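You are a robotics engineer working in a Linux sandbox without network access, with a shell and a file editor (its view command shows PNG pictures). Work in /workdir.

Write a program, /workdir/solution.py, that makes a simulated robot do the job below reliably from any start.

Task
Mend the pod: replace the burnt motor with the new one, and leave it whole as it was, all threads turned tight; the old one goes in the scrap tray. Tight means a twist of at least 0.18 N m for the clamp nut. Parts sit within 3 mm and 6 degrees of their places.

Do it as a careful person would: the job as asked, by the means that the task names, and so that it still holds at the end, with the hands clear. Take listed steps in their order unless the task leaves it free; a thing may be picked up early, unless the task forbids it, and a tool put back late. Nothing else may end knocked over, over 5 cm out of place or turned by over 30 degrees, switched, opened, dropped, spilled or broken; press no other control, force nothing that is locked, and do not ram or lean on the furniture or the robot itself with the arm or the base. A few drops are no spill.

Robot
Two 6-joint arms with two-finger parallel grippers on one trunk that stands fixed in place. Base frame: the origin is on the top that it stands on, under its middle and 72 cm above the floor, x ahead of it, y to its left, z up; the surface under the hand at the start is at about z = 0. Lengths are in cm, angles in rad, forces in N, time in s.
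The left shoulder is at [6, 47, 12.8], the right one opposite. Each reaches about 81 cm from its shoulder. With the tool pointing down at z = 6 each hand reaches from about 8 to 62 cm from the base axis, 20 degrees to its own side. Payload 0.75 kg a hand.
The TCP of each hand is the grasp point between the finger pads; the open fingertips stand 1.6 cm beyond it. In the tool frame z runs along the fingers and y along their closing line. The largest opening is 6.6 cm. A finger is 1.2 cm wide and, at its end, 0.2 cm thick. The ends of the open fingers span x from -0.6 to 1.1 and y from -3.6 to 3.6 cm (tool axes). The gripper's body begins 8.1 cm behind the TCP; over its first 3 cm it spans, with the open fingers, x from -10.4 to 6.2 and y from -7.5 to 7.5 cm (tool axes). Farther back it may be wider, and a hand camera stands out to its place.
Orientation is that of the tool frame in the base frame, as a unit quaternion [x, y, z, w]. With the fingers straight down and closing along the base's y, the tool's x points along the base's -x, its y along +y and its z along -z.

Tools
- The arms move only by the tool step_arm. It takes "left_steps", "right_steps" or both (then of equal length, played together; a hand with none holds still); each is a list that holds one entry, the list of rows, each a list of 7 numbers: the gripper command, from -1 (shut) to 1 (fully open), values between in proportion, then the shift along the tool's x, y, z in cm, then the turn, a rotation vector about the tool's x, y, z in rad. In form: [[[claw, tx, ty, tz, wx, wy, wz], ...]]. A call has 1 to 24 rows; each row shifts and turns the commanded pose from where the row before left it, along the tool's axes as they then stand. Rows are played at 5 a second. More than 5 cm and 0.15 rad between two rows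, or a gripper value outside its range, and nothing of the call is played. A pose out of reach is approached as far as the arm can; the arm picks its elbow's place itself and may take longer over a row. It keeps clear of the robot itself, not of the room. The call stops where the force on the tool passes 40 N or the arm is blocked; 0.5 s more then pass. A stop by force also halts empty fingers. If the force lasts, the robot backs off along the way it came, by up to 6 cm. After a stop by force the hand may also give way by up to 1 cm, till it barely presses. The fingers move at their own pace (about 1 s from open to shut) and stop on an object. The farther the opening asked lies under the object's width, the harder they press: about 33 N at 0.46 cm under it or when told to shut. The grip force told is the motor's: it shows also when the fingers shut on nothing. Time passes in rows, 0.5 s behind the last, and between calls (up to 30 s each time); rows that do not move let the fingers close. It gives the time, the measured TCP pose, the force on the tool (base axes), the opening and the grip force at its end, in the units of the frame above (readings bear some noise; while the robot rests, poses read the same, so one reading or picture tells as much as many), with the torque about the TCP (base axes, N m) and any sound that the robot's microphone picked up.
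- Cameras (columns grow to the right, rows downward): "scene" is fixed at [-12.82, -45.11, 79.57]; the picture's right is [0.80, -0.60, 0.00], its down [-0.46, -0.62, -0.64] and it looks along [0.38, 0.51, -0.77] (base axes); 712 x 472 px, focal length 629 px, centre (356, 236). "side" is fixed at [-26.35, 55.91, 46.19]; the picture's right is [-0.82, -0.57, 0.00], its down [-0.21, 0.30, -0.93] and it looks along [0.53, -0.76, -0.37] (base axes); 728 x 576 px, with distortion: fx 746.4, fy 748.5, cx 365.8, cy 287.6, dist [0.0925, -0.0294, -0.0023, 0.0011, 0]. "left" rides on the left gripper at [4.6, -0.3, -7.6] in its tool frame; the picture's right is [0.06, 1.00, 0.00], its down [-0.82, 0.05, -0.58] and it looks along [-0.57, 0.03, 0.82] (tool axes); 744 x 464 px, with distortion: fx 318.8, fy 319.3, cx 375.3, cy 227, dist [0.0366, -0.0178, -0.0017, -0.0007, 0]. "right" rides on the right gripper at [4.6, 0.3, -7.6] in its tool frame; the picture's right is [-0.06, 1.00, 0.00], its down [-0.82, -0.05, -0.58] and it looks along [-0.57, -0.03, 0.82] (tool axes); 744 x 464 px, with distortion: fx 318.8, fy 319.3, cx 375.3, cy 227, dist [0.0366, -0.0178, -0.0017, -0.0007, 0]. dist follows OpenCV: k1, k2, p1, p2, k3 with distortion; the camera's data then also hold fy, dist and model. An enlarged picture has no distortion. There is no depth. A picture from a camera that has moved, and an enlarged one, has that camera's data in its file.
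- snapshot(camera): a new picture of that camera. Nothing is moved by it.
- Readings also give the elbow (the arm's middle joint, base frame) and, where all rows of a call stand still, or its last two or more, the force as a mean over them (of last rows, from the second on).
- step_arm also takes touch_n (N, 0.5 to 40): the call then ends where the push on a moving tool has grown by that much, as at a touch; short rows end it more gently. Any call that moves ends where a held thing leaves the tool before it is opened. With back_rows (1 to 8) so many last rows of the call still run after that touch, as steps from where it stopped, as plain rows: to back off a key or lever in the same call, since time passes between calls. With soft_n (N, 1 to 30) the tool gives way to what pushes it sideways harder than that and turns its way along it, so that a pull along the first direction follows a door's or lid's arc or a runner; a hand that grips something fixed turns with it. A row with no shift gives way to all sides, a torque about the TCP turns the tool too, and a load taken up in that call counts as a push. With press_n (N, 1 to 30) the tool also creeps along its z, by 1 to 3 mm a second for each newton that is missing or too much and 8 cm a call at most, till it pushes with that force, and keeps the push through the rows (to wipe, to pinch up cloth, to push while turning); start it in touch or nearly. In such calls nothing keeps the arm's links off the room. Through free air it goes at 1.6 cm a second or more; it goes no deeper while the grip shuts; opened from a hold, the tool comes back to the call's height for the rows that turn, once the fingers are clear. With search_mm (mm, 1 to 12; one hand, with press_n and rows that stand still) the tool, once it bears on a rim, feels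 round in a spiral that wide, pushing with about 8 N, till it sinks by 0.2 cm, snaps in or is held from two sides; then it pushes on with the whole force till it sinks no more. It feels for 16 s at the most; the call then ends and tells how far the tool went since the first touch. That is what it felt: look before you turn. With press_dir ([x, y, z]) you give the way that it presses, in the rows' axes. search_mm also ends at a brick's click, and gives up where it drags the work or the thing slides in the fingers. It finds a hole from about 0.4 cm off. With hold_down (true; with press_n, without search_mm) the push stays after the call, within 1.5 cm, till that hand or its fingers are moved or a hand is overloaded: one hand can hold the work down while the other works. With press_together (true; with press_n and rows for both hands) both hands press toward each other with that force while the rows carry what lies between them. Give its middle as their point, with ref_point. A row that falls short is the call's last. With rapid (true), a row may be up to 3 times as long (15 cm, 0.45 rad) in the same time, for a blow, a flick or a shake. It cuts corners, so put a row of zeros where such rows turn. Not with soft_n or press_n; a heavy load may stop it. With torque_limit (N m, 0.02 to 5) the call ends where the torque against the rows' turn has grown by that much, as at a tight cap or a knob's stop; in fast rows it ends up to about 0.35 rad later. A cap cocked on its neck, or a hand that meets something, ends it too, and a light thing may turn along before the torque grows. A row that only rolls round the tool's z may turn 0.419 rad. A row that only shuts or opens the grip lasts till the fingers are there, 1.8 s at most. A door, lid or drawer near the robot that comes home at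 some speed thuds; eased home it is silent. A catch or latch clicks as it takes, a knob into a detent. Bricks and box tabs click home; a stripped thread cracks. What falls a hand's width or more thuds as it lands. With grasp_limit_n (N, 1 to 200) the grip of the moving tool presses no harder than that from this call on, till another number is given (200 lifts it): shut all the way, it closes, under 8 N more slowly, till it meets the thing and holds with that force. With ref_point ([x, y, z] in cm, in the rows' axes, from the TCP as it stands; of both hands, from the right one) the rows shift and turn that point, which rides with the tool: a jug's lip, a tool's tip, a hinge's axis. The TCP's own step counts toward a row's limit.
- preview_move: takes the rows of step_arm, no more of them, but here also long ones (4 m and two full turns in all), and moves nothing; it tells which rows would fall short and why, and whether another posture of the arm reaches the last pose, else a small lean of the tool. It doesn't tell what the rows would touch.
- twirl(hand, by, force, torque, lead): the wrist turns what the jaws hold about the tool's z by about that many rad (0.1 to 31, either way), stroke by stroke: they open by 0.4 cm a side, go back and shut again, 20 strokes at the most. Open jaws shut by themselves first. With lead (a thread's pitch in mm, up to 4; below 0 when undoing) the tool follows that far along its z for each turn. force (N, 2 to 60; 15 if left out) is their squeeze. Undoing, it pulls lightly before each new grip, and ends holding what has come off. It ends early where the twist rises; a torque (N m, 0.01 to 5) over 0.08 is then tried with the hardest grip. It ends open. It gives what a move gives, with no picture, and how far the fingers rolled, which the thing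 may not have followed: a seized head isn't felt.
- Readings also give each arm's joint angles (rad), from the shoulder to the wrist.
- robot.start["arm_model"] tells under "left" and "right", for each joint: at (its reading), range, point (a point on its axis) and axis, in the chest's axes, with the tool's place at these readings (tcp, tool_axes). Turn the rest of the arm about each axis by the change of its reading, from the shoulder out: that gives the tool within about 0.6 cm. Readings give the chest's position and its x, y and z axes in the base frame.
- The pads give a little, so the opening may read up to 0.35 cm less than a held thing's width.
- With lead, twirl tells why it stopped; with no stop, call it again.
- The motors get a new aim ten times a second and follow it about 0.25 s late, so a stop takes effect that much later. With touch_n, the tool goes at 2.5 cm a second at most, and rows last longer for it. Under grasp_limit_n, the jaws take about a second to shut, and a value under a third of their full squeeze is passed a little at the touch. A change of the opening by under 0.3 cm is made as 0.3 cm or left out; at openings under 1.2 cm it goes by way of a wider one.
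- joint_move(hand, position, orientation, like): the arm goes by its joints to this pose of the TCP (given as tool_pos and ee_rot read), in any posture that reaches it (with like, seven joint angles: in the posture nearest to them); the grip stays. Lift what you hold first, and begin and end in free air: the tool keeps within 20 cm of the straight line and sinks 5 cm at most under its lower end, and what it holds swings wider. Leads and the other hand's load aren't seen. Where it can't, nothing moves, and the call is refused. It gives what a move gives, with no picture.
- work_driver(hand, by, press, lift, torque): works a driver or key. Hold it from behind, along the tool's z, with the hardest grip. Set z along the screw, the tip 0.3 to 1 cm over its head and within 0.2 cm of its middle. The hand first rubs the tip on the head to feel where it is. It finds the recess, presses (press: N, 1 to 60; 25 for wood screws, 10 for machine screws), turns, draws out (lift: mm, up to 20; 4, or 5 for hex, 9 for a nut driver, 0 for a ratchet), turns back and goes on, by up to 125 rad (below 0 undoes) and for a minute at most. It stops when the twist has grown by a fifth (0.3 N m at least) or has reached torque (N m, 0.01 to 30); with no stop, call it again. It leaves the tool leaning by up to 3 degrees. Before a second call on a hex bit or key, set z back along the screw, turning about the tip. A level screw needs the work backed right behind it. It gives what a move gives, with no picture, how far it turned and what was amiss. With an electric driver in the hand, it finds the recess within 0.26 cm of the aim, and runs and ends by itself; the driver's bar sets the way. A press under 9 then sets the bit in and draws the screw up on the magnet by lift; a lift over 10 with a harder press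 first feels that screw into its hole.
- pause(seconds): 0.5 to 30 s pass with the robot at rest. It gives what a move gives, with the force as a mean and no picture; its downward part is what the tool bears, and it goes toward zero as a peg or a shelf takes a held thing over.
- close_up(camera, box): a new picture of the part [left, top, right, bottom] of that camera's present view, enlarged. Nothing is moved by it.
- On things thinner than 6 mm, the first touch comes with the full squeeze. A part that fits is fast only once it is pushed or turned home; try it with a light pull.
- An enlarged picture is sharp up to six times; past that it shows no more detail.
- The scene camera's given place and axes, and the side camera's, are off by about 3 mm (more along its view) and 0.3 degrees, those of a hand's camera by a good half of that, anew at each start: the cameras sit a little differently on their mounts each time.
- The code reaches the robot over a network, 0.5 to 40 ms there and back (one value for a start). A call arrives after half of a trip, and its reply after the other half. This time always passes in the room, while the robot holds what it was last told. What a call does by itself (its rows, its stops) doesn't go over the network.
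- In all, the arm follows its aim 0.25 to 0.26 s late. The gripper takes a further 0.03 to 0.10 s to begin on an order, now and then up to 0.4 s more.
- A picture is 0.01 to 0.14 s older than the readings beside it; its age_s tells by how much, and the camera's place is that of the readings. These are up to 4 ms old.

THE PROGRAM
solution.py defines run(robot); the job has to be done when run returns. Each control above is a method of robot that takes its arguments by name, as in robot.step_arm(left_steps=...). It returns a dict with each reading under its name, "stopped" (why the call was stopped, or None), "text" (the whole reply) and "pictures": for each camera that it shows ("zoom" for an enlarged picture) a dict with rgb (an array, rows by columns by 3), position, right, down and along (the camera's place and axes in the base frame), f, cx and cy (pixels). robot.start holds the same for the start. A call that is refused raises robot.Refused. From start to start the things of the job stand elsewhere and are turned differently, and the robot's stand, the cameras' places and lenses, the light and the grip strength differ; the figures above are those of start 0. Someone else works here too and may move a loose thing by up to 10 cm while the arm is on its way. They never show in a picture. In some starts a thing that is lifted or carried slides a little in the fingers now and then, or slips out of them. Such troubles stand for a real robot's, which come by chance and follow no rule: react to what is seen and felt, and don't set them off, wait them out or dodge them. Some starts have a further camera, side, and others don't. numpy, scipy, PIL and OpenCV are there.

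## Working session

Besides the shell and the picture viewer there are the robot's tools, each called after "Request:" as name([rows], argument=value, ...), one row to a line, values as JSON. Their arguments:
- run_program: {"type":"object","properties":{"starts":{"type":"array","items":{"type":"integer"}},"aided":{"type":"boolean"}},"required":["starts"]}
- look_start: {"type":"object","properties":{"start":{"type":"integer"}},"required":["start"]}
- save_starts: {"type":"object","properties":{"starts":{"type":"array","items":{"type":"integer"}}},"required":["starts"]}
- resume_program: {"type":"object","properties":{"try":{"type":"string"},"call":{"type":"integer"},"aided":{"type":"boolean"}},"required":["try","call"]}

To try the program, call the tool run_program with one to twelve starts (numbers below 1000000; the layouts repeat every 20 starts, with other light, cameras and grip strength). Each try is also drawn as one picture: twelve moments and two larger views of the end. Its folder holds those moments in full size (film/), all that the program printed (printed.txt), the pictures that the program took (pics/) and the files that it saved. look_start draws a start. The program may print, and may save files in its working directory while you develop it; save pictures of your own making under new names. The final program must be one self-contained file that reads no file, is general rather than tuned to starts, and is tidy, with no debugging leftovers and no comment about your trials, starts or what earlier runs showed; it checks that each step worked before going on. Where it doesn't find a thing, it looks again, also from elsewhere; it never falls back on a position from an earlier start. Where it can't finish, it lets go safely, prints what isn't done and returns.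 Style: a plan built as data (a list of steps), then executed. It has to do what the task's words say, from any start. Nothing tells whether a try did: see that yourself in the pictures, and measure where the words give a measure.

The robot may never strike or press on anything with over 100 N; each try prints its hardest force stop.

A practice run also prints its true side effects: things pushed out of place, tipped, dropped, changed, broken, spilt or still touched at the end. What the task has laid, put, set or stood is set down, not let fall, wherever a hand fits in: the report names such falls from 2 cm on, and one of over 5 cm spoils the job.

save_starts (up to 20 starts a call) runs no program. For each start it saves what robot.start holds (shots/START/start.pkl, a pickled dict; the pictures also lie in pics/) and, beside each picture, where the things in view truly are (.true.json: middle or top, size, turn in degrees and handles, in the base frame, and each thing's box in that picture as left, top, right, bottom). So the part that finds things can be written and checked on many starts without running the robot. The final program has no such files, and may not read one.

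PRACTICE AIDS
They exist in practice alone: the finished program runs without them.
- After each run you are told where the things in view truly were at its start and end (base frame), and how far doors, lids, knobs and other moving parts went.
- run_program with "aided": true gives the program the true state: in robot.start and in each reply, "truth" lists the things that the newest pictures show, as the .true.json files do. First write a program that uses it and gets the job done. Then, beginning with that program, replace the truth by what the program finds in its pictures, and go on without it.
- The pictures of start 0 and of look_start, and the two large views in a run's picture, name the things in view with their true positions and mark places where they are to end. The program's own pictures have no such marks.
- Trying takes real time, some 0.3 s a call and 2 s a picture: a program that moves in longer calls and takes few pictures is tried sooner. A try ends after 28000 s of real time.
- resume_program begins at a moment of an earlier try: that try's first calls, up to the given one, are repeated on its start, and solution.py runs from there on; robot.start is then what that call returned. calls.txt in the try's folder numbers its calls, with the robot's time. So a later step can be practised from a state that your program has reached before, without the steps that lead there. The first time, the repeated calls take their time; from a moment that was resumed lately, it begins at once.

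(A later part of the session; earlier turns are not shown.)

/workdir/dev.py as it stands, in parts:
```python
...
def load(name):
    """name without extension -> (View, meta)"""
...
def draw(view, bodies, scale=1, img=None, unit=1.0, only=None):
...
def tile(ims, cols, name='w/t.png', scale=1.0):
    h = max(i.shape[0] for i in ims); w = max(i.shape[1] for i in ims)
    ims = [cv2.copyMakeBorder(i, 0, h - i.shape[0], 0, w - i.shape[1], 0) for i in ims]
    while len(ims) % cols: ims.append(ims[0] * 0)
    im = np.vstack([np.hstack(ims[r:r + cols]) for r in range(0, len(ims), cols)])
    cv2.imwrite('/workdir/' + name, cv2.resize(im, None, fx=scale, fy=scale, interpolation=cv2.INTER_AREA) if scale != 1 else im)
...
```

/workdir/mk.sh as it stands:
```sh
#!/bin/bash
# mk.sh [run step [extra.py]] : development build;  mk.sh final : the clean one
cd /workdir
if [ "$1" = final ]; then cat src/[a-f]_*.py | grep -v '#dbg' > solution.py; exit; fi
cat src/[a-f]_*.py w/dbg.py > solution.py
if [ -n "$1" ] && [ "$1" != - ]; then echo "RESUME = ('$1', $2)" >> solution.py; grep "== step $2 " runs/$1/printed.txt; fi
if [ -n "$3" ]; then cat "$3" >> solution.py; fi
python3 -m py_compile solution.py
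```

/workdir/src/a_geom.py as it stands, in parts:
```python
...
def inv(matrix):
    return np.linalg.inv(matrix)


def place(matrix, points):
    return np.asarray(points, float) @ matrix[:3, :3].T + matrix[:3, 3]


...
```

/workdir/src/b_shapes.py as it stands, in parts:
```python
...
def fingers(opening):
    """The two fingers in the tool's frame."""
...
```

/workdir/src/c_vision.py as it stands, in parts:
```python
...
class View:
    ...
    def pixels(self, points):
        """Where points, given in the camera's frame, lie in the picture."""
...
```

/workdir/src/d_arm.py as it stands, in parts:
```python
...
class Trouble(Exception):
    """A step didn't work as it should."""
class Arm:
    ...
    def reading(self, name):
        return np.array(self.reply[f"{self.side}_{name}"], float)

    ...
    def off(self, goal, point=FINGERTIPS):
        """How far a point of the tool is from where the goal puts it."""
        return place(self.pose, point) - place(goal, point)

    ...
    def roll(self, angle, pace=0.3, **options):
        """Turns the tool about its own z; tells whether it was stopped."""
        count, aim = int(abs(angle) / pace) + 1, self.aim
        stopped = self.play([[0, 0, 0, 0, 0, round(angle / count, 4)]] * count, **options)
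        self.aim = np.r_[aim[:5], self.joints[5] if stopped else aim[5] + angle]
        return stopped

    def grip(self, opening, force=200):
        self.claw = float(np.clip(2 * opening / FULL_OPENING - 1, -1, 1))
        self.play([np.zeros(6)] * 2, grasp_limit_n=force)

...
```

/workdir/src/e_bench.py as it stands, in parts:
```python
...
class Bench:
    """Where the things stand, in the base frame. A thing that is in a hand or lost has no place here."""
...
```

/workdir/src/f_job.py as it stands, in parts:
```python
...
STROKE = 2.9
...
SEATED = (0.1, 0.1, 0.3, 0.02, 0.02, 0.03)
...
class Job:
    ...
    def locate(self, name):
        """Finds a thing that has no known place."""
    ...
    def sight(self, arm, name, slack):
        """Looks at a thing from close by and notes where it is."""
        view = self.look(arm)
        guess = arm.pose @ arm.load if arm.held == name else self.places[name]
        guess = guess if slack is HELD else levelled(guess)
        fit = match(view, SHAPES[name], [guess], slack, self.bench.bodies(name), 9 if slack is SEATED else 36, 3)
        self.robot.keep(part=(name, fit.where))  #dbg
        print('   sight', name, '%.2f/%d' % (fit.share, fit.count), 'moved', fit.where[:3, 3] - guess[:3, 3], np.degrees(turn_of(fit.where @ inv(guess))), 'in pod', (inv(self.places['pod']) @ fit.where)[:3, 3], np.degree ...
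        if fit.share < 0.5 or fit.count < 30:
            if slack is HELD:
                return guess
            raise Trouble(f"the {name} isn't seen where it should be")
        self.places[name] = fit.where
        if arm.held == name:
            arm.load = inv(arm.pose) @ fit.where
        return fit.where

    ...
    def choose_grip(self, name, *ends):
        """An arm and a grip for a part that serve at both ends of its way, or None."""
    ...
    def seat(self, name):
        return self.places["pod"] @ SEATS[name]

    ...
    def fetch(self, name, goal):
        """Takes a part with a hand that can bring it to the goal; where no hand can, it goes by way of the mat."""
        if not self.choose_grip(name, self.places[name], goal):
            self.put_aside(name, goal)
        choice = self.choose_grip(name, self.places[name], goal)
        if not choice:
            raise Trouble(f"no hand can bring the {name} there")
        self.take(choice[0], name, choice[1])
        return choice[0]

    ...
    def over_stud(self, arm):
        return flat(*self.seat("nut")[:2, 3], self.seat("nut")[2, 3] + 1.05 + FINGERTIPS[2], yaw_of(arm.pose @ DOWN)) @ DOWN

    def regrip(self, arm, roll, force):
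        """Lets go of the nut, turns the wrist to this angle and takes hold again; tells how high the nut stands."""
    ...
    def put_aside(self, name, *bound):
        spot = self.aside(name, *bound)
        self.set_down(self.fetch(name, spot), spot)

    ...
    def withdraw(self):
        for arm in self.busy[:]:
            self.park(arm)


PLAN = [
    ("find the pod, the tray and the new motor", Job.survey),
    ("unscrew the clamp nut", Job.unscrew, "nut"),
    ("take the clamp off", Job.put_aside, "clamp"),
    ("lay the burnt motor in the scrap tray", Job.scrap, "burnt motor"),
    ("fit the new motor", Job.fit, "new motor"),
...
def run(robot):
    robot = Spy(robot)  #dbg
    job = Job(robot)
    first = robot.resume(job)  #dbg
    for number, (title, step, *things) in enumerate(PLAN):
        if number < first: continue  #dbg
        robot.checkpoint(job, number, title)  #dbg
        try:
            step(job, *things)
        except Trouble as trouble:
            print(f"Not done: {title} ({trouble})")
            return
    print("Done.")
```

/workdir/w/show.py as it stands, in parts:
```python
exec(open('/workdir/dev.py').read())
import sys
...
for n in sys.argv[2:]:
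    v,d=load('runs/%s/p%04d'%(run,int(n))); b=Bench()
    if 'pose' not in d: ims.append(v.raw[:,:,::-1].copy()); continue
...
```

View /workdir/start0/pics/000_scene.png

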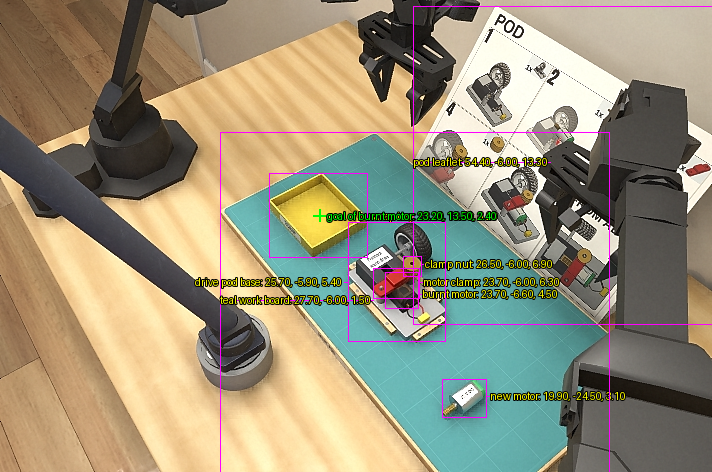

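```bash
cd /workdir && cat dev.py && python3 - <<'E'
import re
s=open('src/f_job.py').read()
s=s.replace('''            raise Trouble(f"the {name} isn't seen where it should be")
''','''            del self.places[name]
            raise Trouble(f"the {name} isn't seen where it should be")
''')
s=s.replace('''        if not self.choose_grip(name, self.places[name], goal):
            self.put_aside(name, goal)''','''        if name not in self.places:
            self.locate(name)
        if not self.choose_grip(name, self.places[name], goal):
            self.put_aside(name, goal)''')
s=s.replace('''        try:
            step(job, *things)
        except Trouble as trouble:
            print(f"Not done: {title} ({trouble})")
            return
''','''        for attempt in range(2):
            try:
                step(job, *things)
                break
            except Trouble as trouble:
                print(f"Not done: {title} ({trouble})")
                if attempt or any(arm.held for arm in job.arms): return
                job.withdraw()
''')
open('src/f_job.py','w').write(s)
E
cat > w/x1.py <<'E'
_fit = Job.fit
def fit(self, name):
    self.places['new motor'] = self.seat('new motor')
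    _fit(self, name)
PLAN[5] = ("fit the clamp", fit, "clamp")
E
./mk.sh 018_start0 5 w/x1.py
```

```text
import glob, pickle, json, os
for _f in sorted(glob.glob('/workdir/src/[a-e]_*.py')):
    exec(compile(open(_f).read(), _f, 'exec'))
np.set_printoptions(precision=3, suppress=True, linewidth=170)
def load(name):
    """name without extension -> (View, meta)"""
    rgb = cv2.imread(name + '.png')[:, :, ::-1].copy()
    if os.path.exists(name + '.pkl'):
        d = pickle.load(open(name + '.pkl', 'rb')); pic = dict(d['pic'])
    else:
        d = {}; pic = json.load(open(name + '.json'))
    pic['rgb'] = rgb
    v = View(pic); v.raw = rgb
    return v, d
def tool_of(r, h):
    return pose(r[h + '_tool_pos'], Rotation.from_quat(r[h + '_ee_rot']).as_rotvec())
def draw(view, bodies, scale=1, img=None, unit=1.0, only=None):
    im = cv2.resize(view.raw[:, :, ::-1], None, fx=scale, fy=scale, interpolation=cv2.INTER_CUBIC) if img is None else img
    for i, (s, w) in enumerate(bodies):
        if only is not None and i not in only: continue
        o = Outline(view, s, w, bodies[:i] + bodies[i + 1:], 4.0 * unit)
        if not len(o.points): continue
        px = view.pixels(place(w, o.points))
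        off, c = o.edges(view, px, round(3 * unit))
        for p, ok in zip(px, (np.abs(off) < 1.2 * unit) & (c > 0.25)):
            cv2.circle(im, tuple(np.round(((p + 0.5) * scale - 0.5) * 8).astype(int).tolist()), 8, (0, 255, 0) if ok else (255, 0, 255), -1, cv2.LINE_AA, 3)
    return im
def tile(ims, cols, name='w/t.png', scale=1.0):
    h = max(i.shape[0] for i in ims); w = max(i.shape[1] for i in ims)
    ims = [cv2.copyMakeBorder(i, 0, h - i.shape[0], 0, w - i.shape[1], 0) for i in ims]
    while len(ims) % cols: ims.append(ims[0] * 0)
    im = np.vstack([np.hstack(ims[r:r + cols]) for r in range(0, len(ims), cols)])
    cv2.imwrite('/workdir/' + name, cv2.resize(im, None, fx=scale, fy=scale, interpolation=cv2.INTER_AREA) if scale != 1 else im)
def wire(view, bodies, scale=1, img=None, col=(0, 255, 255)):
    im = cv2.resize(view.raw[:, :, ::-1], None, fx=scale, fy=scale, interpolation=cv2.INTER_CUBIC) if img is None else img
    for solids, w in bodies:
        for s in solids:
            P = place(w, s.points)
            if P[:, 2].min() < 1: continue
            px = (view.pixels(P) + 0.5) * scale - 0.5
            cv2.polylines(im, [np.round(cv2.convexHull(px.astype(np.float32)) * 8).astype(np.int32)], True, col, 1, cv2.LINE_AA, 3)
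    return im
== step 5 fit the clamp (call 274, 363 s, real 70 s)
```

Request:
resume_program(try="018_start0", call=274, aided=true)

```text
start 0: the program ran to its end; ended at 570 s after 178 calls; force stops 0; side effects: none; picture: runs/019_start0/film.png
truly, at the start (base frame, cm): new motor middle [19.9, -24.5, 3.1], turned 0.0 degrees; motor clamp middle [23.7, -6.0, 6.3], turned -90.0 degrees; clamp nut middle [26.5, -6.0, 6.9], turned -90.0 degrees; burnt motor middle [23.7, -6.6, 4.5], turned -90.0 degrees; scrap tray top [23.2, 13.5, 2.4], turned -90.0 degrees; scrap tray middle [23.2, 13.5, 3.2], turned -90.0 degrees; drive pod base middle [25.7, -5.9, 5.4], turned -90.0 degrees; teal work board middle [27.7, -6.0, 1.5], turned -90.0 degrees; pod leaflet middle [54.4, -6.0, 13.3], turned -90.0 degrees
truly, at the end (base frame, cm): new motor middle [23.7, -6.6, 4.5], turned -90.0 degrees; motor clamp middle [23.7, -6.1, 6.3], turned -90.0 degrees; clamp nut middle [26.5, -6.0, 7.5], turned -155.0 degrees; burnt motor middle [23.3, 13.7, 3.5], turned -89.0 degrees; scrap tray top [23.2, 13.5, 2.4], turned -90.0 degrees; scrap tray middle [23.2, 13.5, 3.2], turned -90.0 degrees; drive pod base middle [25.7, -5.9, 5.4], turned -90.0 degrees; teal work board middle [27.7, -6.0, 1.5], turned -90.0 degrees; pod leaflet middle [54.4, -6.0, 13.3], turned -90.0 degrees
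0.5 1.2]
      glide off [-0.06 -0.06  1.49] behind -0.17 lag [ 2.   18.25  1.41 -3.08  3.86  3.22] [0.3 1.7 1.1]
      glide off [-0.02 -0.06  1.32] behind -0.09 lag [ 2.   18.98  1.82 -1.16  0.73  3.44] [-0.4  0.8  7.9]
      glide off [-0.03 -0.05  1.32] behind 0.16 lag [ 1.99 21.72  5.23 -1.24 -5.41  3.65] [-1.2  0.  15.4]
   look p415 r 0.77/250 tcp [2.83 0.   6.77] yaw -129 err [-0.36 -0.63 -0.01] [ 0.54  1.64 -0.31] w 2.46
   sight nut 0.76/52 moved [0.01 0.   0.03] [-0.33  0.05  0.3 ] in pod [ 2.77 -0.03  4.7 ] [-0.23  0.64 50.35] | true [2.9 0.1 5.6] yaw 218.0 tilt 0
  [416 step_arm] ['stopped in row 10 (right hand): the torque grew by the amount asked; the commanded pose is now the measured one']
   stroke True -0.328 [-0.08 -0.13 -0.12] [-0.6  0.2  1.6] [-0.23 -0.06 -0.05] 2.46
== step 7 tighten the clamp nut (call 416, 520 s, real 88 s)
   look p419 r 0.83/229 tcp [3.06 0.32 6.76] yaw 121 err [-0.25 -0.46 -0.03] [0.44 2.61 0.3 ] w 3.39
   sight nut 0.56/40 moved [0.05 0.05 0.01] [-0.08  0.23 -0.02] in pod [2.82 0.02 4.72] [ 0.02  0.25 50.33] | true [2.8 0.  5.5] yaw 85.0 tilt 0
   before -0.96 [-0.15  0.24 -0.01] 33.0
  [427 step_arm] ['stopped in row 18 (right hand): the torque grew by the amount asked; the commanded pose is now the measured one']
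   tight True -0.321 [1.6 1.5 4. ] [-0.23  0.07 -0.01] 2.46
   look p430 r 0.84/239 tcp [ 3.05 -0.02  6.73] yaw 122 err [-0.23 -0.45 -0.04] [0.48 2.68 0.15] w 3.46
   sight nut 0.62/39 moved [ 0.01 -0.   -0.  ] [ 0.09  0.12 -0.07] in pod [2.83 0.02 4.71] [ 0.13  0.07 50.26] | true [2.8 0.  5.5] yaw 50.0 tilt 0
   before -0.988 [-0.13  0.16  0.02] 32.9
   tight False 1.012 [-1.1  0.3  0.2] [-0.03 -0.02  0.04] 2.46
   look p445 r 0.81/208 tcp [ 2.72 -0.06  6.75] yaw 8 err [-0.24 -0.48  0.02] [ 0.27  2.22 -0.04] w 3.46
   sight nut 0.82/58 moved [-0.02 -0.    0.  ] [ 0.02 -0.18  0.07] in pod [2.8  0.01 4.71] [-0.06 -0.18 50.33] | true [2.8 0.  5.5] yaw -65.0 tilt 0
== step 8 take the hands away (call 445, 560 s, real 116 s)
      glide off [-0.02  0.22 -0.87] behind -0.63 lag [-5.   -8.39 -1.    0.    3.   -1.  ] [ 0.2  0.4 -1.9]
      glide off [ 0.02  0.23 -0.39] behind -0.86 lag [-4.   -1.86 -3.78 -2.22  7.32 -1.4 ] [-0.6 -0.8 -2.5]
      glide off [ 0.04  0.18 -0.22] behind -0.78 lag [-4.01 -1.33 -6.56 -3.72 14.95  0.21] [ 0.5  2.2 -1.8]
      glide off [-0.04 -0.08  0.09] behind -0.87 lag [-2.01  0.47 -5.82 -6.61  6.61  1.86] [-0.8 -0.8 -1.8]
   rise 3.14 [-0.04  0.13  0.84] [-0.3 -0.8 -2.3]
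Done.
```

```bash
cd /workdir && grep -v 'glide off' runs/019_start0/printed.txt | cut -c1-250; grep -A1 -E '^(41[5-9]|42[0-9]|44[0-5]) ' runs/019_start0/calls.log | cut -c1-330 | grep -v '^--' | sed -n '1,8p;22,28p'
```

```text
== step 5 fit the clamp (call 274, 363 s, real 0 s)
  take clamp right
   rise 3.78 [-0.14  0.2   0.04] [-0.6  1.1 -3.1]
   travel off [-0.03  0.15 -0.1 ]
   look p285 r 0.00/0 tcp [ 10.25 -10.28   4.81] yaw 0 err [-0.28 -0.59  0.04] [ 0.63  1.14 -0.67] w 2.82
   sight clamp 0.00/0 moved [ 0.  0. -0.] [-0.  0.  0.] in pod [  9.87 -10.45  -0.04] [-0.    0.    0.05] | true [ -0.2 -10.3   0.7] yaw 0.0 tilt 0
Not done: fit the clamp (the clamp isn't seen where it should be)
   spot clamp 0.92/71 [ 23.25 -16.5    2.  ] 0.6574337896809631
  take clamp right
   travel off [-0.05 -0.3  -0.28]
   look p291 r 0.67/107 tcp [  0.18 -10.56   4.67] yaw 0 err [-0.28 -0.59  0.04] [ 0.63  1.14 -0.67] w 2.82
   sight clamp 0.91/136 moved [ 0.14 -0.09 -0.05] [ 0.14 -1.16 -0.43] in pod [ -0.03 -10.38  -0.05] [ 0.14 -1.16  0.15] | true [ -0.2 -10.3   0.7] yaw 0.0 tilt 0
   look p295 r 0.68/111 tcp [  0.22 -10.2    4.38] yaw 0 err [-0.42 -0.46 -0.09] [ 0.06  0.66 -0.63] w 2.82
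   sight clamp 0.95/146 moved [-0.12  0.1  -0.07] [-0.12 -1.37 -0.  ] in pod [ -0.16 -10.27  -0.12] [-0.13 -1.37  0.15] | true [ -0.2 -10.3   0.7] yaw 0.0 tilt 0
   settled [ 0.02 -0.   -0.07]
   rise 1.41 [-0.01 -0.13 -0.09] [-0.3 -0.3 -2.6]
   travel off [ 0.03 -0.15  0.07]
   look p326 r 0.93/272 tcp [ 0.62 -0.29  8.67] yaw 0 err [-0.31 -0.59  0.03] [ 0.85  2.08 -0.17] w 1.89
   sight clamp 0.82/125 moved [-0.17 -0.04  0.05] [-0.9  -0.4   0.47] in pod [-0.08 -0.3   6.46] [-0.36  1.02  0.49] | true [ 0.  -0.2  7.1] yaw 0.0 tilt 2
   look p328 r 0.93/273 tcp [ 0.69 -0.02  8.16] yaw 0 err [-0.3  -0.58  0.02] [ 0.79  2.04 -0.09] w 1.89
   sight clamp 0.86/130 moved [ 0.06 -0.01 -0.06] [-0.39  0.25  0.06] in pod [ 0.07 -0.02  5.88] [-0.58  0.55  0.49] | true [0.1 0.  6.6] yaw 0.0 tilt 1
   look p336 r 0.92/269 tcp [0.59 0.01 8.5 ] yaw -0 err [-0.31 -0.61  0.03] [ 0.9   2.13 -0.03] w 1.89
   sight clamp 0.81/120 moved [0.   0.   0.01] [ 0.26  0.26 -0.05] in pod [-0.03 -0.01  6.23] [-0.8   1.02  0.08] | true [0.  0.1 7. ] yaw 0.0 tilt 1
   look p338 r 0.92/281 tcp [ 0.58 -0.03  7.5 ] yaw -0 err [-0.29 -0.6   0.01] [ 0.78  2.07 -0.24] w 1.89
   sight clamp 0.83/125 moved [ 0.01 -0.   -0.01] [-0.35  0.06  0.  ] in pod [ 0.03 -0.02  5.21] [-0.36 -0.47 -0.06] | true [0.  0.  5.9] yaw 0.0 tilt 0
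   look p347 r 0.90/260 tcp [0.61 0.06 6.44] yaw -0 err [-0.3  -0.59  0.01] [ 0.71  2.04 -0.32] w 1.89
   sight clamp 0.83/117 moved [-0.01  0.    0.  ] [0.38 0.34 0.13] in pod [0.05 0.07 4.15] [-0.04 -0.28  0.22] | true [0.1 0.1 4.9] yaw 0.0 tilt 0
   look p349 r 0.88/255 tcp [0.64 0.08 6.44] yaw -0 err [-0.31 -0.6   0.01] [ 0.78  1.97 -0.3 ] w 2.78
   sight clamp 0.76/124 moved [-0.01 -0.01 -0.13] [11.56  1.17 -0.25] in pod [0.04 0.06 4.02] [11.53  0.85 -0.06] | true [0.1 0.  4.7] yaw 0.0 tilt 13
== step 6 screw the clamp nut on (call 349, 446 s, real 45 s)
  take nut right
   rise 2.58 [-0.05  0.08  0.11] [ 0.2 -1.2 -2.1]
   travel off [-0.14  0.07 -0.05]
   look p356 r 0.00/0 tcp [10.56 -3.87  5.08] yaw 10 err [-0.31 -0.6   0.01] [ 0.78  1.97 -0.3 ] w 3.39
   sight nut 0.89/63 moved [-0.01 -0.06  0.03] [-0.08 -0.69  0.6 ] in pod [10.7  -3.99 -0.  ] [   1.02   -0.2  -169.56] | true [10.7 -3.9  0.8] yaw -3.0 tilt 0
   look p358 r 0.00/0 tcp [10.71 -4.04  4.69] yaw 11 err [-0.31 -0.6   0.01] [ 0.78  1.97 -0.3 ] w 3.39
   sight nut 0.85/62 moved [-0.03 -0.01  0.04] [-0.09 -0.43 -0.98] in pod [10.67 -4.    0.04] [   0.63   -0.19 -170.54] | true [10.7 -3.9  0.8] yaw -3.0 tilt 0
   settled [-0.03  0.06 -0.09]
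   rise 1.17 [-0.01 -0.08 -0.08] [ 1.  -0.5 -3.8]
   travel off [ 0.04 -0.03  0.04]
   travel off [0.05 0.16 0.2 ]
   look p392 r 0.75/262 tcp [2.8  0.01 8.87] yaw -129 err [-0.38 -0.67  0.03] [ 0.63  1.67 -0.15] w 2.46
   sight nut 0.68/39 moved [ 0.02 -0.07 -0.12] [ 0.35 -0.55 -2.15] in pod [ 2.8  -0.    6.83] [-0.31 -0.94 48.73] | true [2.9 0.1 7.6] yaw 218.0 tilt 0
   look p398 r 0.71/235 tcp [2.85 0.03 8.07] yaw -129 err [-0.36 -0.63  0.01] [ 0.58  1.59 -0.24] w 2.46
   sight nut 0.81/46 moved [-0.02 -0.02 -0.05] [-0.27  0.49  0.78] in pod [ 2.8  -0.    5.98] [ 0.03  0.41 49.53] | true [2.9 0.1 6.8] yaw 218.0 tilt 1
   look p409 r 0.73/235 tcp [2.83 0.01 7.41] yaw -129 err [-0.36 -0.64  0.04] [ 0.56  1.61 -0.19] w 2.46
   sight nut 0.79/50 moved [-0.01  0.   -0.01] [0.13 0.15 0.49] in pod [ 2.77 -0.02  5.31] [ 0.2   0.52 50.07] | true [2.9 0.1 6.2] yaw 218.0 tilt 1
   look p415 r 0.77/250 tcp [2.83 0.   6.77] yaw -129 err [-0.36 -0.63 -0.01] [ 0.54  1.64 -0.31] w 2.46
   sight nut 0.76/52 moved [0.01 0.   0.03] [-0.33  0.05  0.3 ] in pod [ 2.77 -0.03  4.7 ] [-0.23  0.64 50.35] | true [2.9 0.1 5.6] yaw 218.0 tilt 0
  [416 step_arm] ['stopped in row 10 (right hand): the torque grew by the amount asked; the commanded pose is now the measured one']
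   stroke True -0.328 [-0.08 -0.13 -0.12] [-0.6  0.2  1.6] [-0.23 -0.06 -0.05] 2.46
== step 7 tighten the clamp nut (call 416, 520 s, real 88 s)
   look p419 r 0.83/229 tcp [3.06 0.32 6.76] yaw 121 err [-0.25 -0.46 -0.03] [0.44 2.61 0.3 ] w 3.39
   sight nut 0.56/40 moved [0.05 0.05 0.01] [-0.08  0.23 -0.02] in pod [2.82 0.02 4.72] [ 0.02  0.25 50.33] | true [2.8 0.  5.5] yaw 85.0 tilt 0
   before -0.96 [-0.15  0.24 -0.01] 33.0
  [427 step_arm] ['stopped in row 18 (right hand): the torque grew by the amount asked; the commanded pose is now the measured one']
   tight True -0.321 [1.6 1.5 4. ] [-0.23  0.07 -0.01] 2.46
   look p430 r 0.84/239 tcp [ 3.05 -0.02  6.73] yaw 122 err [-0.23 -0.45 -0.04] [0.48 2.68 0.15] w 3.46
   sight nut 0.62/39 moved [ 0.01 -0.   -0.  ] [ 0.09  0.12 -0.07] in pod [2.83 0.02 4.71] [ 0.13  0.07 50.26] | true [2.8 0.  5.5] yaw 50.0 tilt 0
   before -0.988 [-0.13  0.16  0.02] 32.9
   tight False 1.012 [-1.1  0.3  0.2] [-0.03 -0.02  0.04] 2.46
   look p445 r 0.81/208 tcp [ 2.72 -0.06  6.75] yaw 8 err [-0.24 -0.48  0.02] [ 0.27  2.22 -0.04] w 3.46
   sight nut 0.82/58 moved [-0.02 -0.    0.  ] [ 0.02 -0.18  0.07] in pod [2.8  0.01 4.71] [-0.06 -0.18 50.33] | true [2.8 0.  5.5] yaw -65.0 tilt 0
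== step 8 take the hands away (call 445, 560 s, real 116 s)
   rise 3.14 [-0.04  0.13  0.84] [-0.3 -0.8 -2.3]
Done.
415 snapshot {'camera': 'right'}
416 step_arm {'right_steps': '20 rows g-1.00 sum [0.   0.   0.   0.   0.   5.81]', 'torque_limit': 0.15}
      t519.5 p[26.49, -5.71, 8.71] F[-0.6, 0.2, 1.6] T[-0.23, -0.06, -0.05] w2.46 g32.5 q[1.121, 0.403, 0.0, 1.487, -0.024, 1.234, -0.328] stop=stopped in row 10 (right hand): the torque grew by the amount asked; the commanded pose is now the measured one ['stopped in row 10 (right hand): the torque grew by the amount asked; the
417 step_arm {'right_steps': '2 rows g0.04 sum [0. 0. 0. 0. 0. 0.]', 'grasp_limit_n': 200}
      t520.6 p[26.91, -5.78, 8.71] F[2.9, 2.2, -1.1] T[0.0, -0.08, 0.08] w3.39 g0.1 q[1.114, 0.403, 0.0, 1.487, -0.028, 1.227, -0.342] stop=None []
418 step_arm {'right_steps': '3 rows g0.04 sum [ 0.    0.    0.    0.    0.   -0.66]'}
      t521.8 p[26.72, -5.44, 8.79] F[-0.1, -2.7, -0.7] T[0.17, -0.02, 0.01] w3.39 g0.0 q[1.117, 0.403, 0.0, 1.484, -0.019, 1.22, -0.984] stop=None []
419 snapshot {'camera': 'right'}
      t530.1 p[26.48, -5.79, 8.77] F[2.8, 4.0, 3.2] T[-0.15, 0.24, -0.01] w2.46 g33.0 q[1.133, 0.403, 0.0, 1.485, -0.054, 1.241, -0.96] stop=None []
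427 step_arm {'right_steps': '24 rows g-1.00 sum [0.   0.   0.   0.   0.   0.94]', 'torque_limit': 0.3}
      t534.4 p[26.44, -5.81, 8.77] F[1.6, 1.5, 4.0] T[-0.23, 0.07, -0.01] w2.46 g33.0 q[1.131, 0.401, 0.0, 1.485, -0.051, 1.243, -0.321] stop=stopped in row 18 (right hand): the torque grew by the amount asked; the commanded pose is now the measured one ['stopped in row 18 (right hand): the torque grew by the amount asked; the c
428 step_arm {'right_steps': '2 rows g0.04 sum [0. 0. 0. 0. 0. 0.]', 'grasp_limit_n': 200}
      t535.5 p[26.86, -5.86, 8.8] F[2.3, -0.8, -4.0] T[0.18, -0.15, 0.04] w3.39 g0.1 q[1.124, 0.401, 0.0, 1.485, -0.056, 1.236, -0.332] stop=None []
429 step_arm {'right_steps': '3 rows g0.04 sum [ 0.    0.    0.    0.    0.   -0.67]'}
      t536.6 p[26.69, -5.78, 8.77] F[0.7, 2.8, 1.3] T[-0.01, -0.04, -0.05] w3.46 g0.0 q[1.127, 0.403, 0.0, 1.485, -0.052, 1.236, -0.983] stop=None []
```

View /workdir/runs/019_start0/film.png

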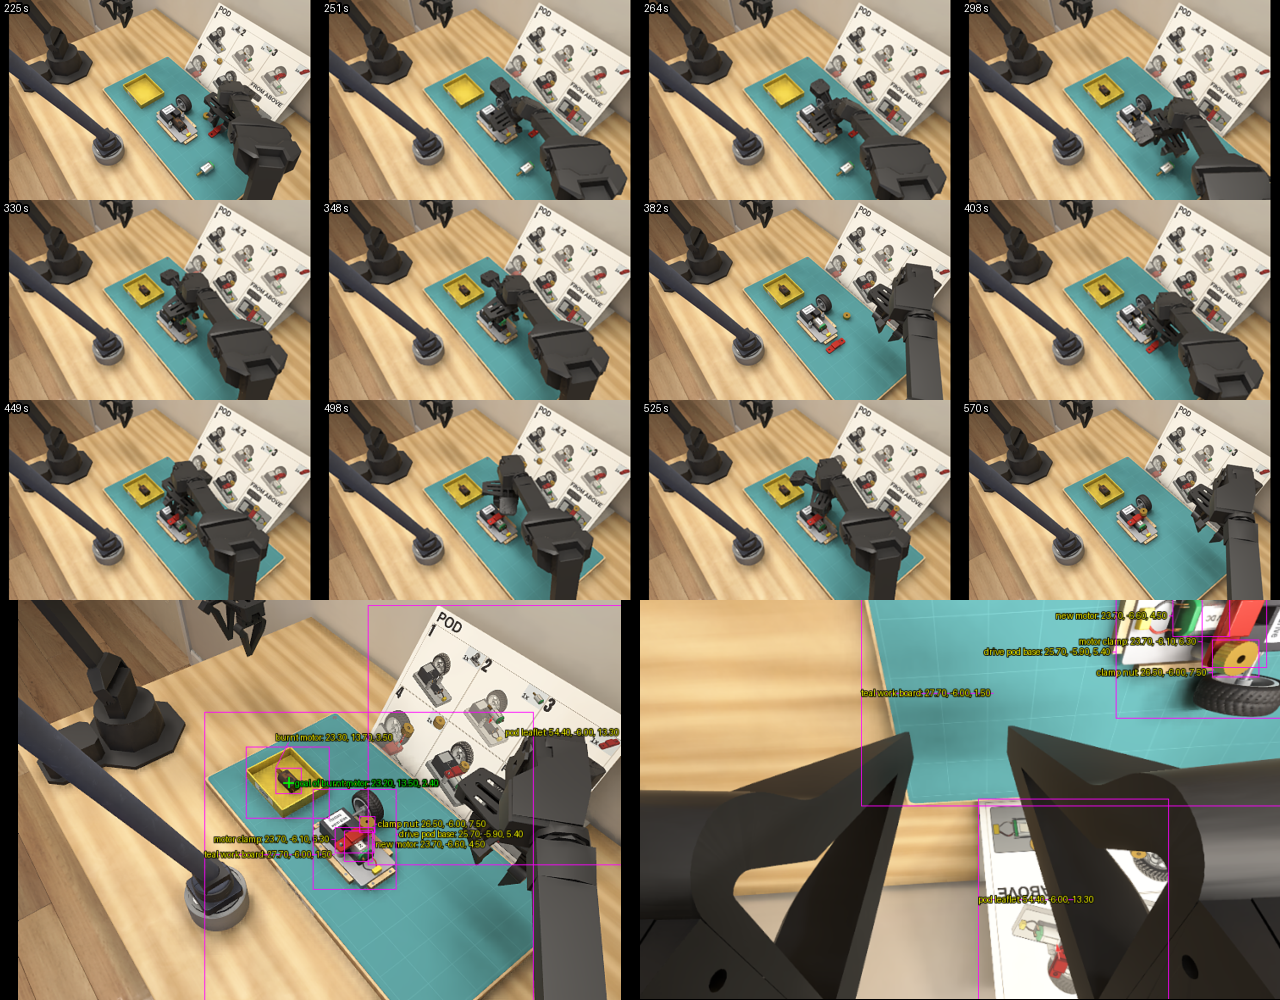

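```bash
cd /workdir && cat > w/x1.py <<'E'
def t(self):
    arm = self.busy[0]
    self.places['new motor'] = self.seat('new motor')
    self.sight(arm, 'clamp', SEATED)
    self.places['clamp'] = self.seat('clamp')
    for stroke in range(9):
        h = self.regrip(arm, -STROKE, 20)
        stopped = arm.roll(STROKE - arm.joints[5], torque_limit=0.15)
        print('   stroke', round(h, 2), stopped, arm.joints[5], arm.off(self.over_stud(arm), np.zeros(3)), arm.reading('contact_force'), arm.reading('wrist_torque'), arm.opening)
        if stopped: break
    self.regrip(arm, -1.0, 200)
    for i in range(16):
        arm.roll(0.03)
        print('   tight', arm.joints[5], round(arm.aim[5], 3), arm.reading('contact_force'), arm.reading('wrist_torque'), arm.opening, arm.reading('grip_force'))
        if abs(arm.reading('wrist_torque')[2]) > 0.42: break
    arm.grip(3.4)
    self.sight(arm, 'nut', SEATED)
PLAN[8] = ("t", t)
E
./mk.sh 019_start0 8 w/x1.py
```

```text
== step 8 take the hands away (call 445, 560 s, real 116 s)
```

Request:
resume_program(try="019_start0", call=445, aided=true)

```text
start 0: the program crashed; ended at 573 s after 9 calls; force stops 0; side effects: dp base tipped; dp base was pushed out of place; dp nut is still touched; dp clamp is still touched; picture: runs/020_start0/film.png
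truly, at the start (base frame, cm): new motor middle [19.9, -24.5, 3.1], turned 0.0 degrees; motor clamp middle [23.7, -6.0, 6.3], turned -90.0 degrees; clamp nut middle [26.5, -6.0, 6.9], turned -90.0 degrees; burnt motor middle [23.7, -6.6, 4.5], turned -90.0 degrees; scrap tray top [23.2, 13.5, 2.4], turned -90.0 degrees; scrap tray middle [23.2, 13.5, 3.2], turned -90.0 degrees; drive pod base middle [25.7, -5.9, 5.4], turned -90.0 degrees; teal work board middle [27.7, -6.0, 1.5], turned -90.0 degrees; pod leaflet middle [54.4, -6.0, 13.3], turned -90.0 degrees
truly, at the end (base frame, cm): new motor middle [26.7, -7.5, 7.7], turned -102.0 degrees; motor clamp middle [27.7, -7.6, 9.2], turned -101.0 degrees; clamp nut middle [30.7, -8.0, 8.3], turned 56.0 degrees; burnt motor middle [23.4, 13.7, 3.5], turned -89.0 degrees; scrap tray top [23.2, 13.5, 2.4], turned -90.0 degrees; drive pod base middle [28.9, -7.2, 7.3], turned -102.0 degrees; teal work board middle [27.7, -6.0, 1.5], turned -90.0 degrees; pod leaflet middle [54.4, -6.0, 13.3], turned -90.0 degrees; scrap tray middle [23.2, 13.5, 3.2], turned -90.0 degrees
== step 8 t (call 445, 564 s, real 0 s)
   look p446 r 0.01/4 tcp [ 2.72 -0.06  6.75] yaw 8 err [-0.24 -0.48  0.02] [ 0.27  2.22 -0.04] w 3.46
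   sight clamp 0.01/1 moved [ 0.    0.01 -0.01] [-0.01  0.    0.13] in pod [0.04 0.08 4.01] [-0.01  0.    0.07] | true [ 1.6 -0.4  5.9] yaw -2.0 tilt 19
Not done: t (the clamp isn't seen where it should be)
  [447 step_arm] ['right hand out of reach, approached as far as the arm can: row 3 (row 3: joint 6 at its end (1 is at the shoulder); short by 0.7 cm and 0.035 rad)']
      glide off [ 3.15 -0.94 -1.36] behind -0.14 lag [  197.      -3.39   -49.    -316.      41.   -2052.  ] [-5.6 15.   3.2]
      glide off [ 3.28 -0.99 -1.36] behind 0.11 lag [  199.      -5.86   -53.78  -308.56    47.89 -2052.4 ] [-4.1 16.6  4.5]
      glide off [ 3.44 -1.1  -1.21] behind 0.21 lag [  199.99    -4.33   -58.56  -294.12    52.79 -2052.79] [-2.6 17.5  4.8]
      glide off [ 3.72 -1.2  -1.12] behind 0.37 lag [  205.99    -4.8    -62.34  -283.7     59.68 -2056.19] [-3.6 16.   3.6]
      glide off [ 4.35 -1.47 -0.94] behind 0.44 lag [  215.98    -7.27   -60.12  -267.28    63.59 -2056.58] [-1.9 13.6  1.8]
      glide off [ 4.62 -1.59 -0.91] behind 0.66 lag [  219.98    -9.74   -62.9   -255.88    70.54 -2054.98] [ 0.5 15.   3.8]
      glide off [ 4.77 -1.68 -0.85] behind 0.85 lag [  222.98   -11.2    -67.68  -245.49    77.5  -2055.37] [-2.2 11.9  2.1]
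Traceback (most recent call last):
  File "solution.py", line 1077, in run
    step(job, *things)
    ~~~~^^^^^^^^^^^^^^
  File "solution.py", line 1145, in t
    self.sight(arm, 'clamp', SEATED)
    ~~~~~~~~~~^^^^^^^^^^^^^^^^^^^^^^
  File "solution.py", line 821, in sight
    raise Trouble(f"the {name} isn't seen where it should be")
<run_path>.Trouble: the clamp isn't seen where it should be

During handling of the above exception, another exception occurred:

Traceback (most recent call last):
  File "solution.py", line 1082, in run
    job.withdraw()
    ~~~~~~~~~~~~^^
  File "solution.py", line 1052, in withdraw
    self.park(arm)
    ~~~~~~~~~^^^^^
  File "solution.py", line 855, in park
    self.rise(arm)
    ~~~~~~~~~^^^^^
  File "solution.py", line 849, in rise
    raise Trouble(f"the {arm.side} hand is held down")
<run_path>.Trouble: the right hand is held down
```

View /workdir/runs/020_start0/film.png

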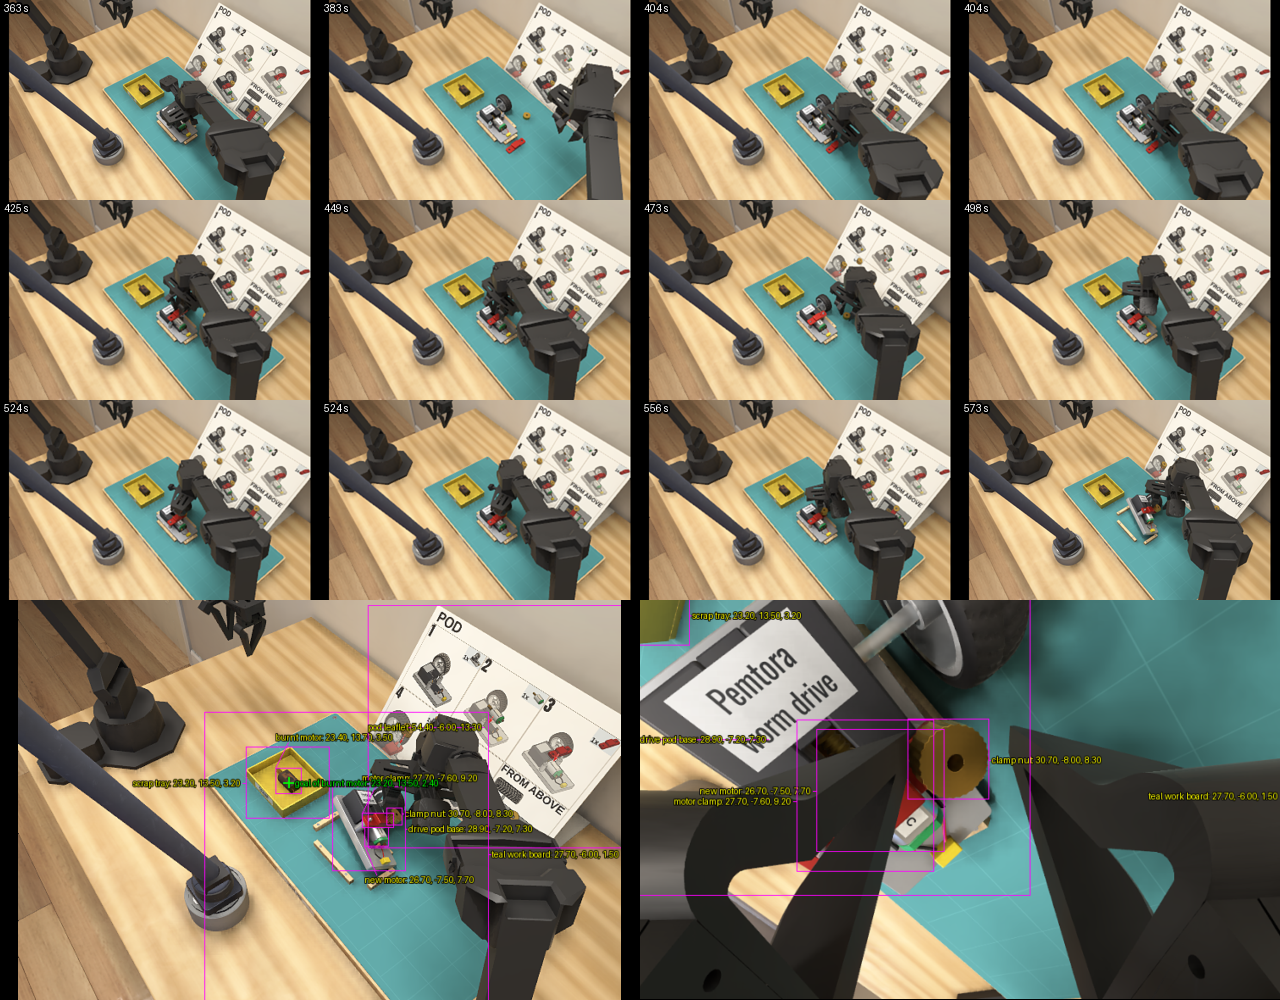

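```bash
cd /workdir && ls runs/020_start0 | head -20; sed -n '412,447p' runs/020_start0/calls.txt | cut -c1-200; echo; sed -n '412,420p' runs/019_start0/calls.txt | cut -c1-200
```

```text
calls.log
calls.txt
film
film.png
p0446.pkl
p0446.png
pics
printed.txt
solution.py
state8.pkl
412 514.7 s step_arm
413 515.6 s step_arm
414 516.6 s step_arm
415 516.6 s snapshot
416 521.4 s step_arm
417 523.3 s step_arm
418 524.5 s step_arm
419 524.5 s snapshot
420 526.2 s step_arm
421 527.6 s step_arm
422 528.5 s step_arm
423 529.6 s step_arm
424 530.6 s step_arm
425 531.5 s step_arm
426 532.8 s step_arm
427 538.1 s step_arm
428 539.7 s step_arm
429 540.8 s step_arm
430 540.9 s snapshot
431 542.2 s step_arm
432 543.4 s step_arm
433 544.3 s step_arm
434 545.2 s step_arm
435 546.0 s step_arm
436 546.7 s step_arm
437 547.4 s step_arm
438 548.3 s step_arm
439 549.3 s step_arm
440 550.8 s step_arm
441 556.1 s step_arm
442 561.5 s step_arm
443 562.6 s step_arm
444 563.7 s step_arm
445 563.7 s snapshot
446 563.8 s snapshot
447 565.8 s step_arm

412 514.7 s step_arm
413 515.6 s step_arm
414 516.6 s step_arm
415 516.6 s snapshot
416 519.5 s step_arm
417 520.6 s step_arm
418 521.8 s step_arm
419 521.8 s snapshot
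420 523.6 s step_arm
```

```bash
cd /workdir && cat > w/crop.py <<'E'
exec(open('/workdir/dev.py').read())
import sys
ims=[]
for a in sys.argv[1:]:
    run,n=a.split(':'); run=glob.glob('runs/%s*'%run)[0]
    v,d=load('%s/p%04d'%(run,int(n))); b=Bench(); b.places=dict(d['places']); name,w=d['part']; b.places[name]=w
    bodies=[(g,inv(d['pose'])@w) for g,w in b.bodies()]+[(fingers(d['opening']),inv(d['mount']))]
    S=2.5; k=1+list(b.places).index(name)
    im=draw(v,bodies,S,only=[k]); c=v.pixels(place(inv(d['pose'])@w,[0,0,1]))*S
    im=cv2.getRectSubPix(im,(620,560),(float(c[0]),float(c[1]))); cv2.putText(im,a,(10,30),0,1,(0,255,255),2); ims.append(im)
tile(ims,3)
E
python3 w/crop.py 018:214 018:218 018:264 018:193 018:202 018:272
```

```text
(no output)
```

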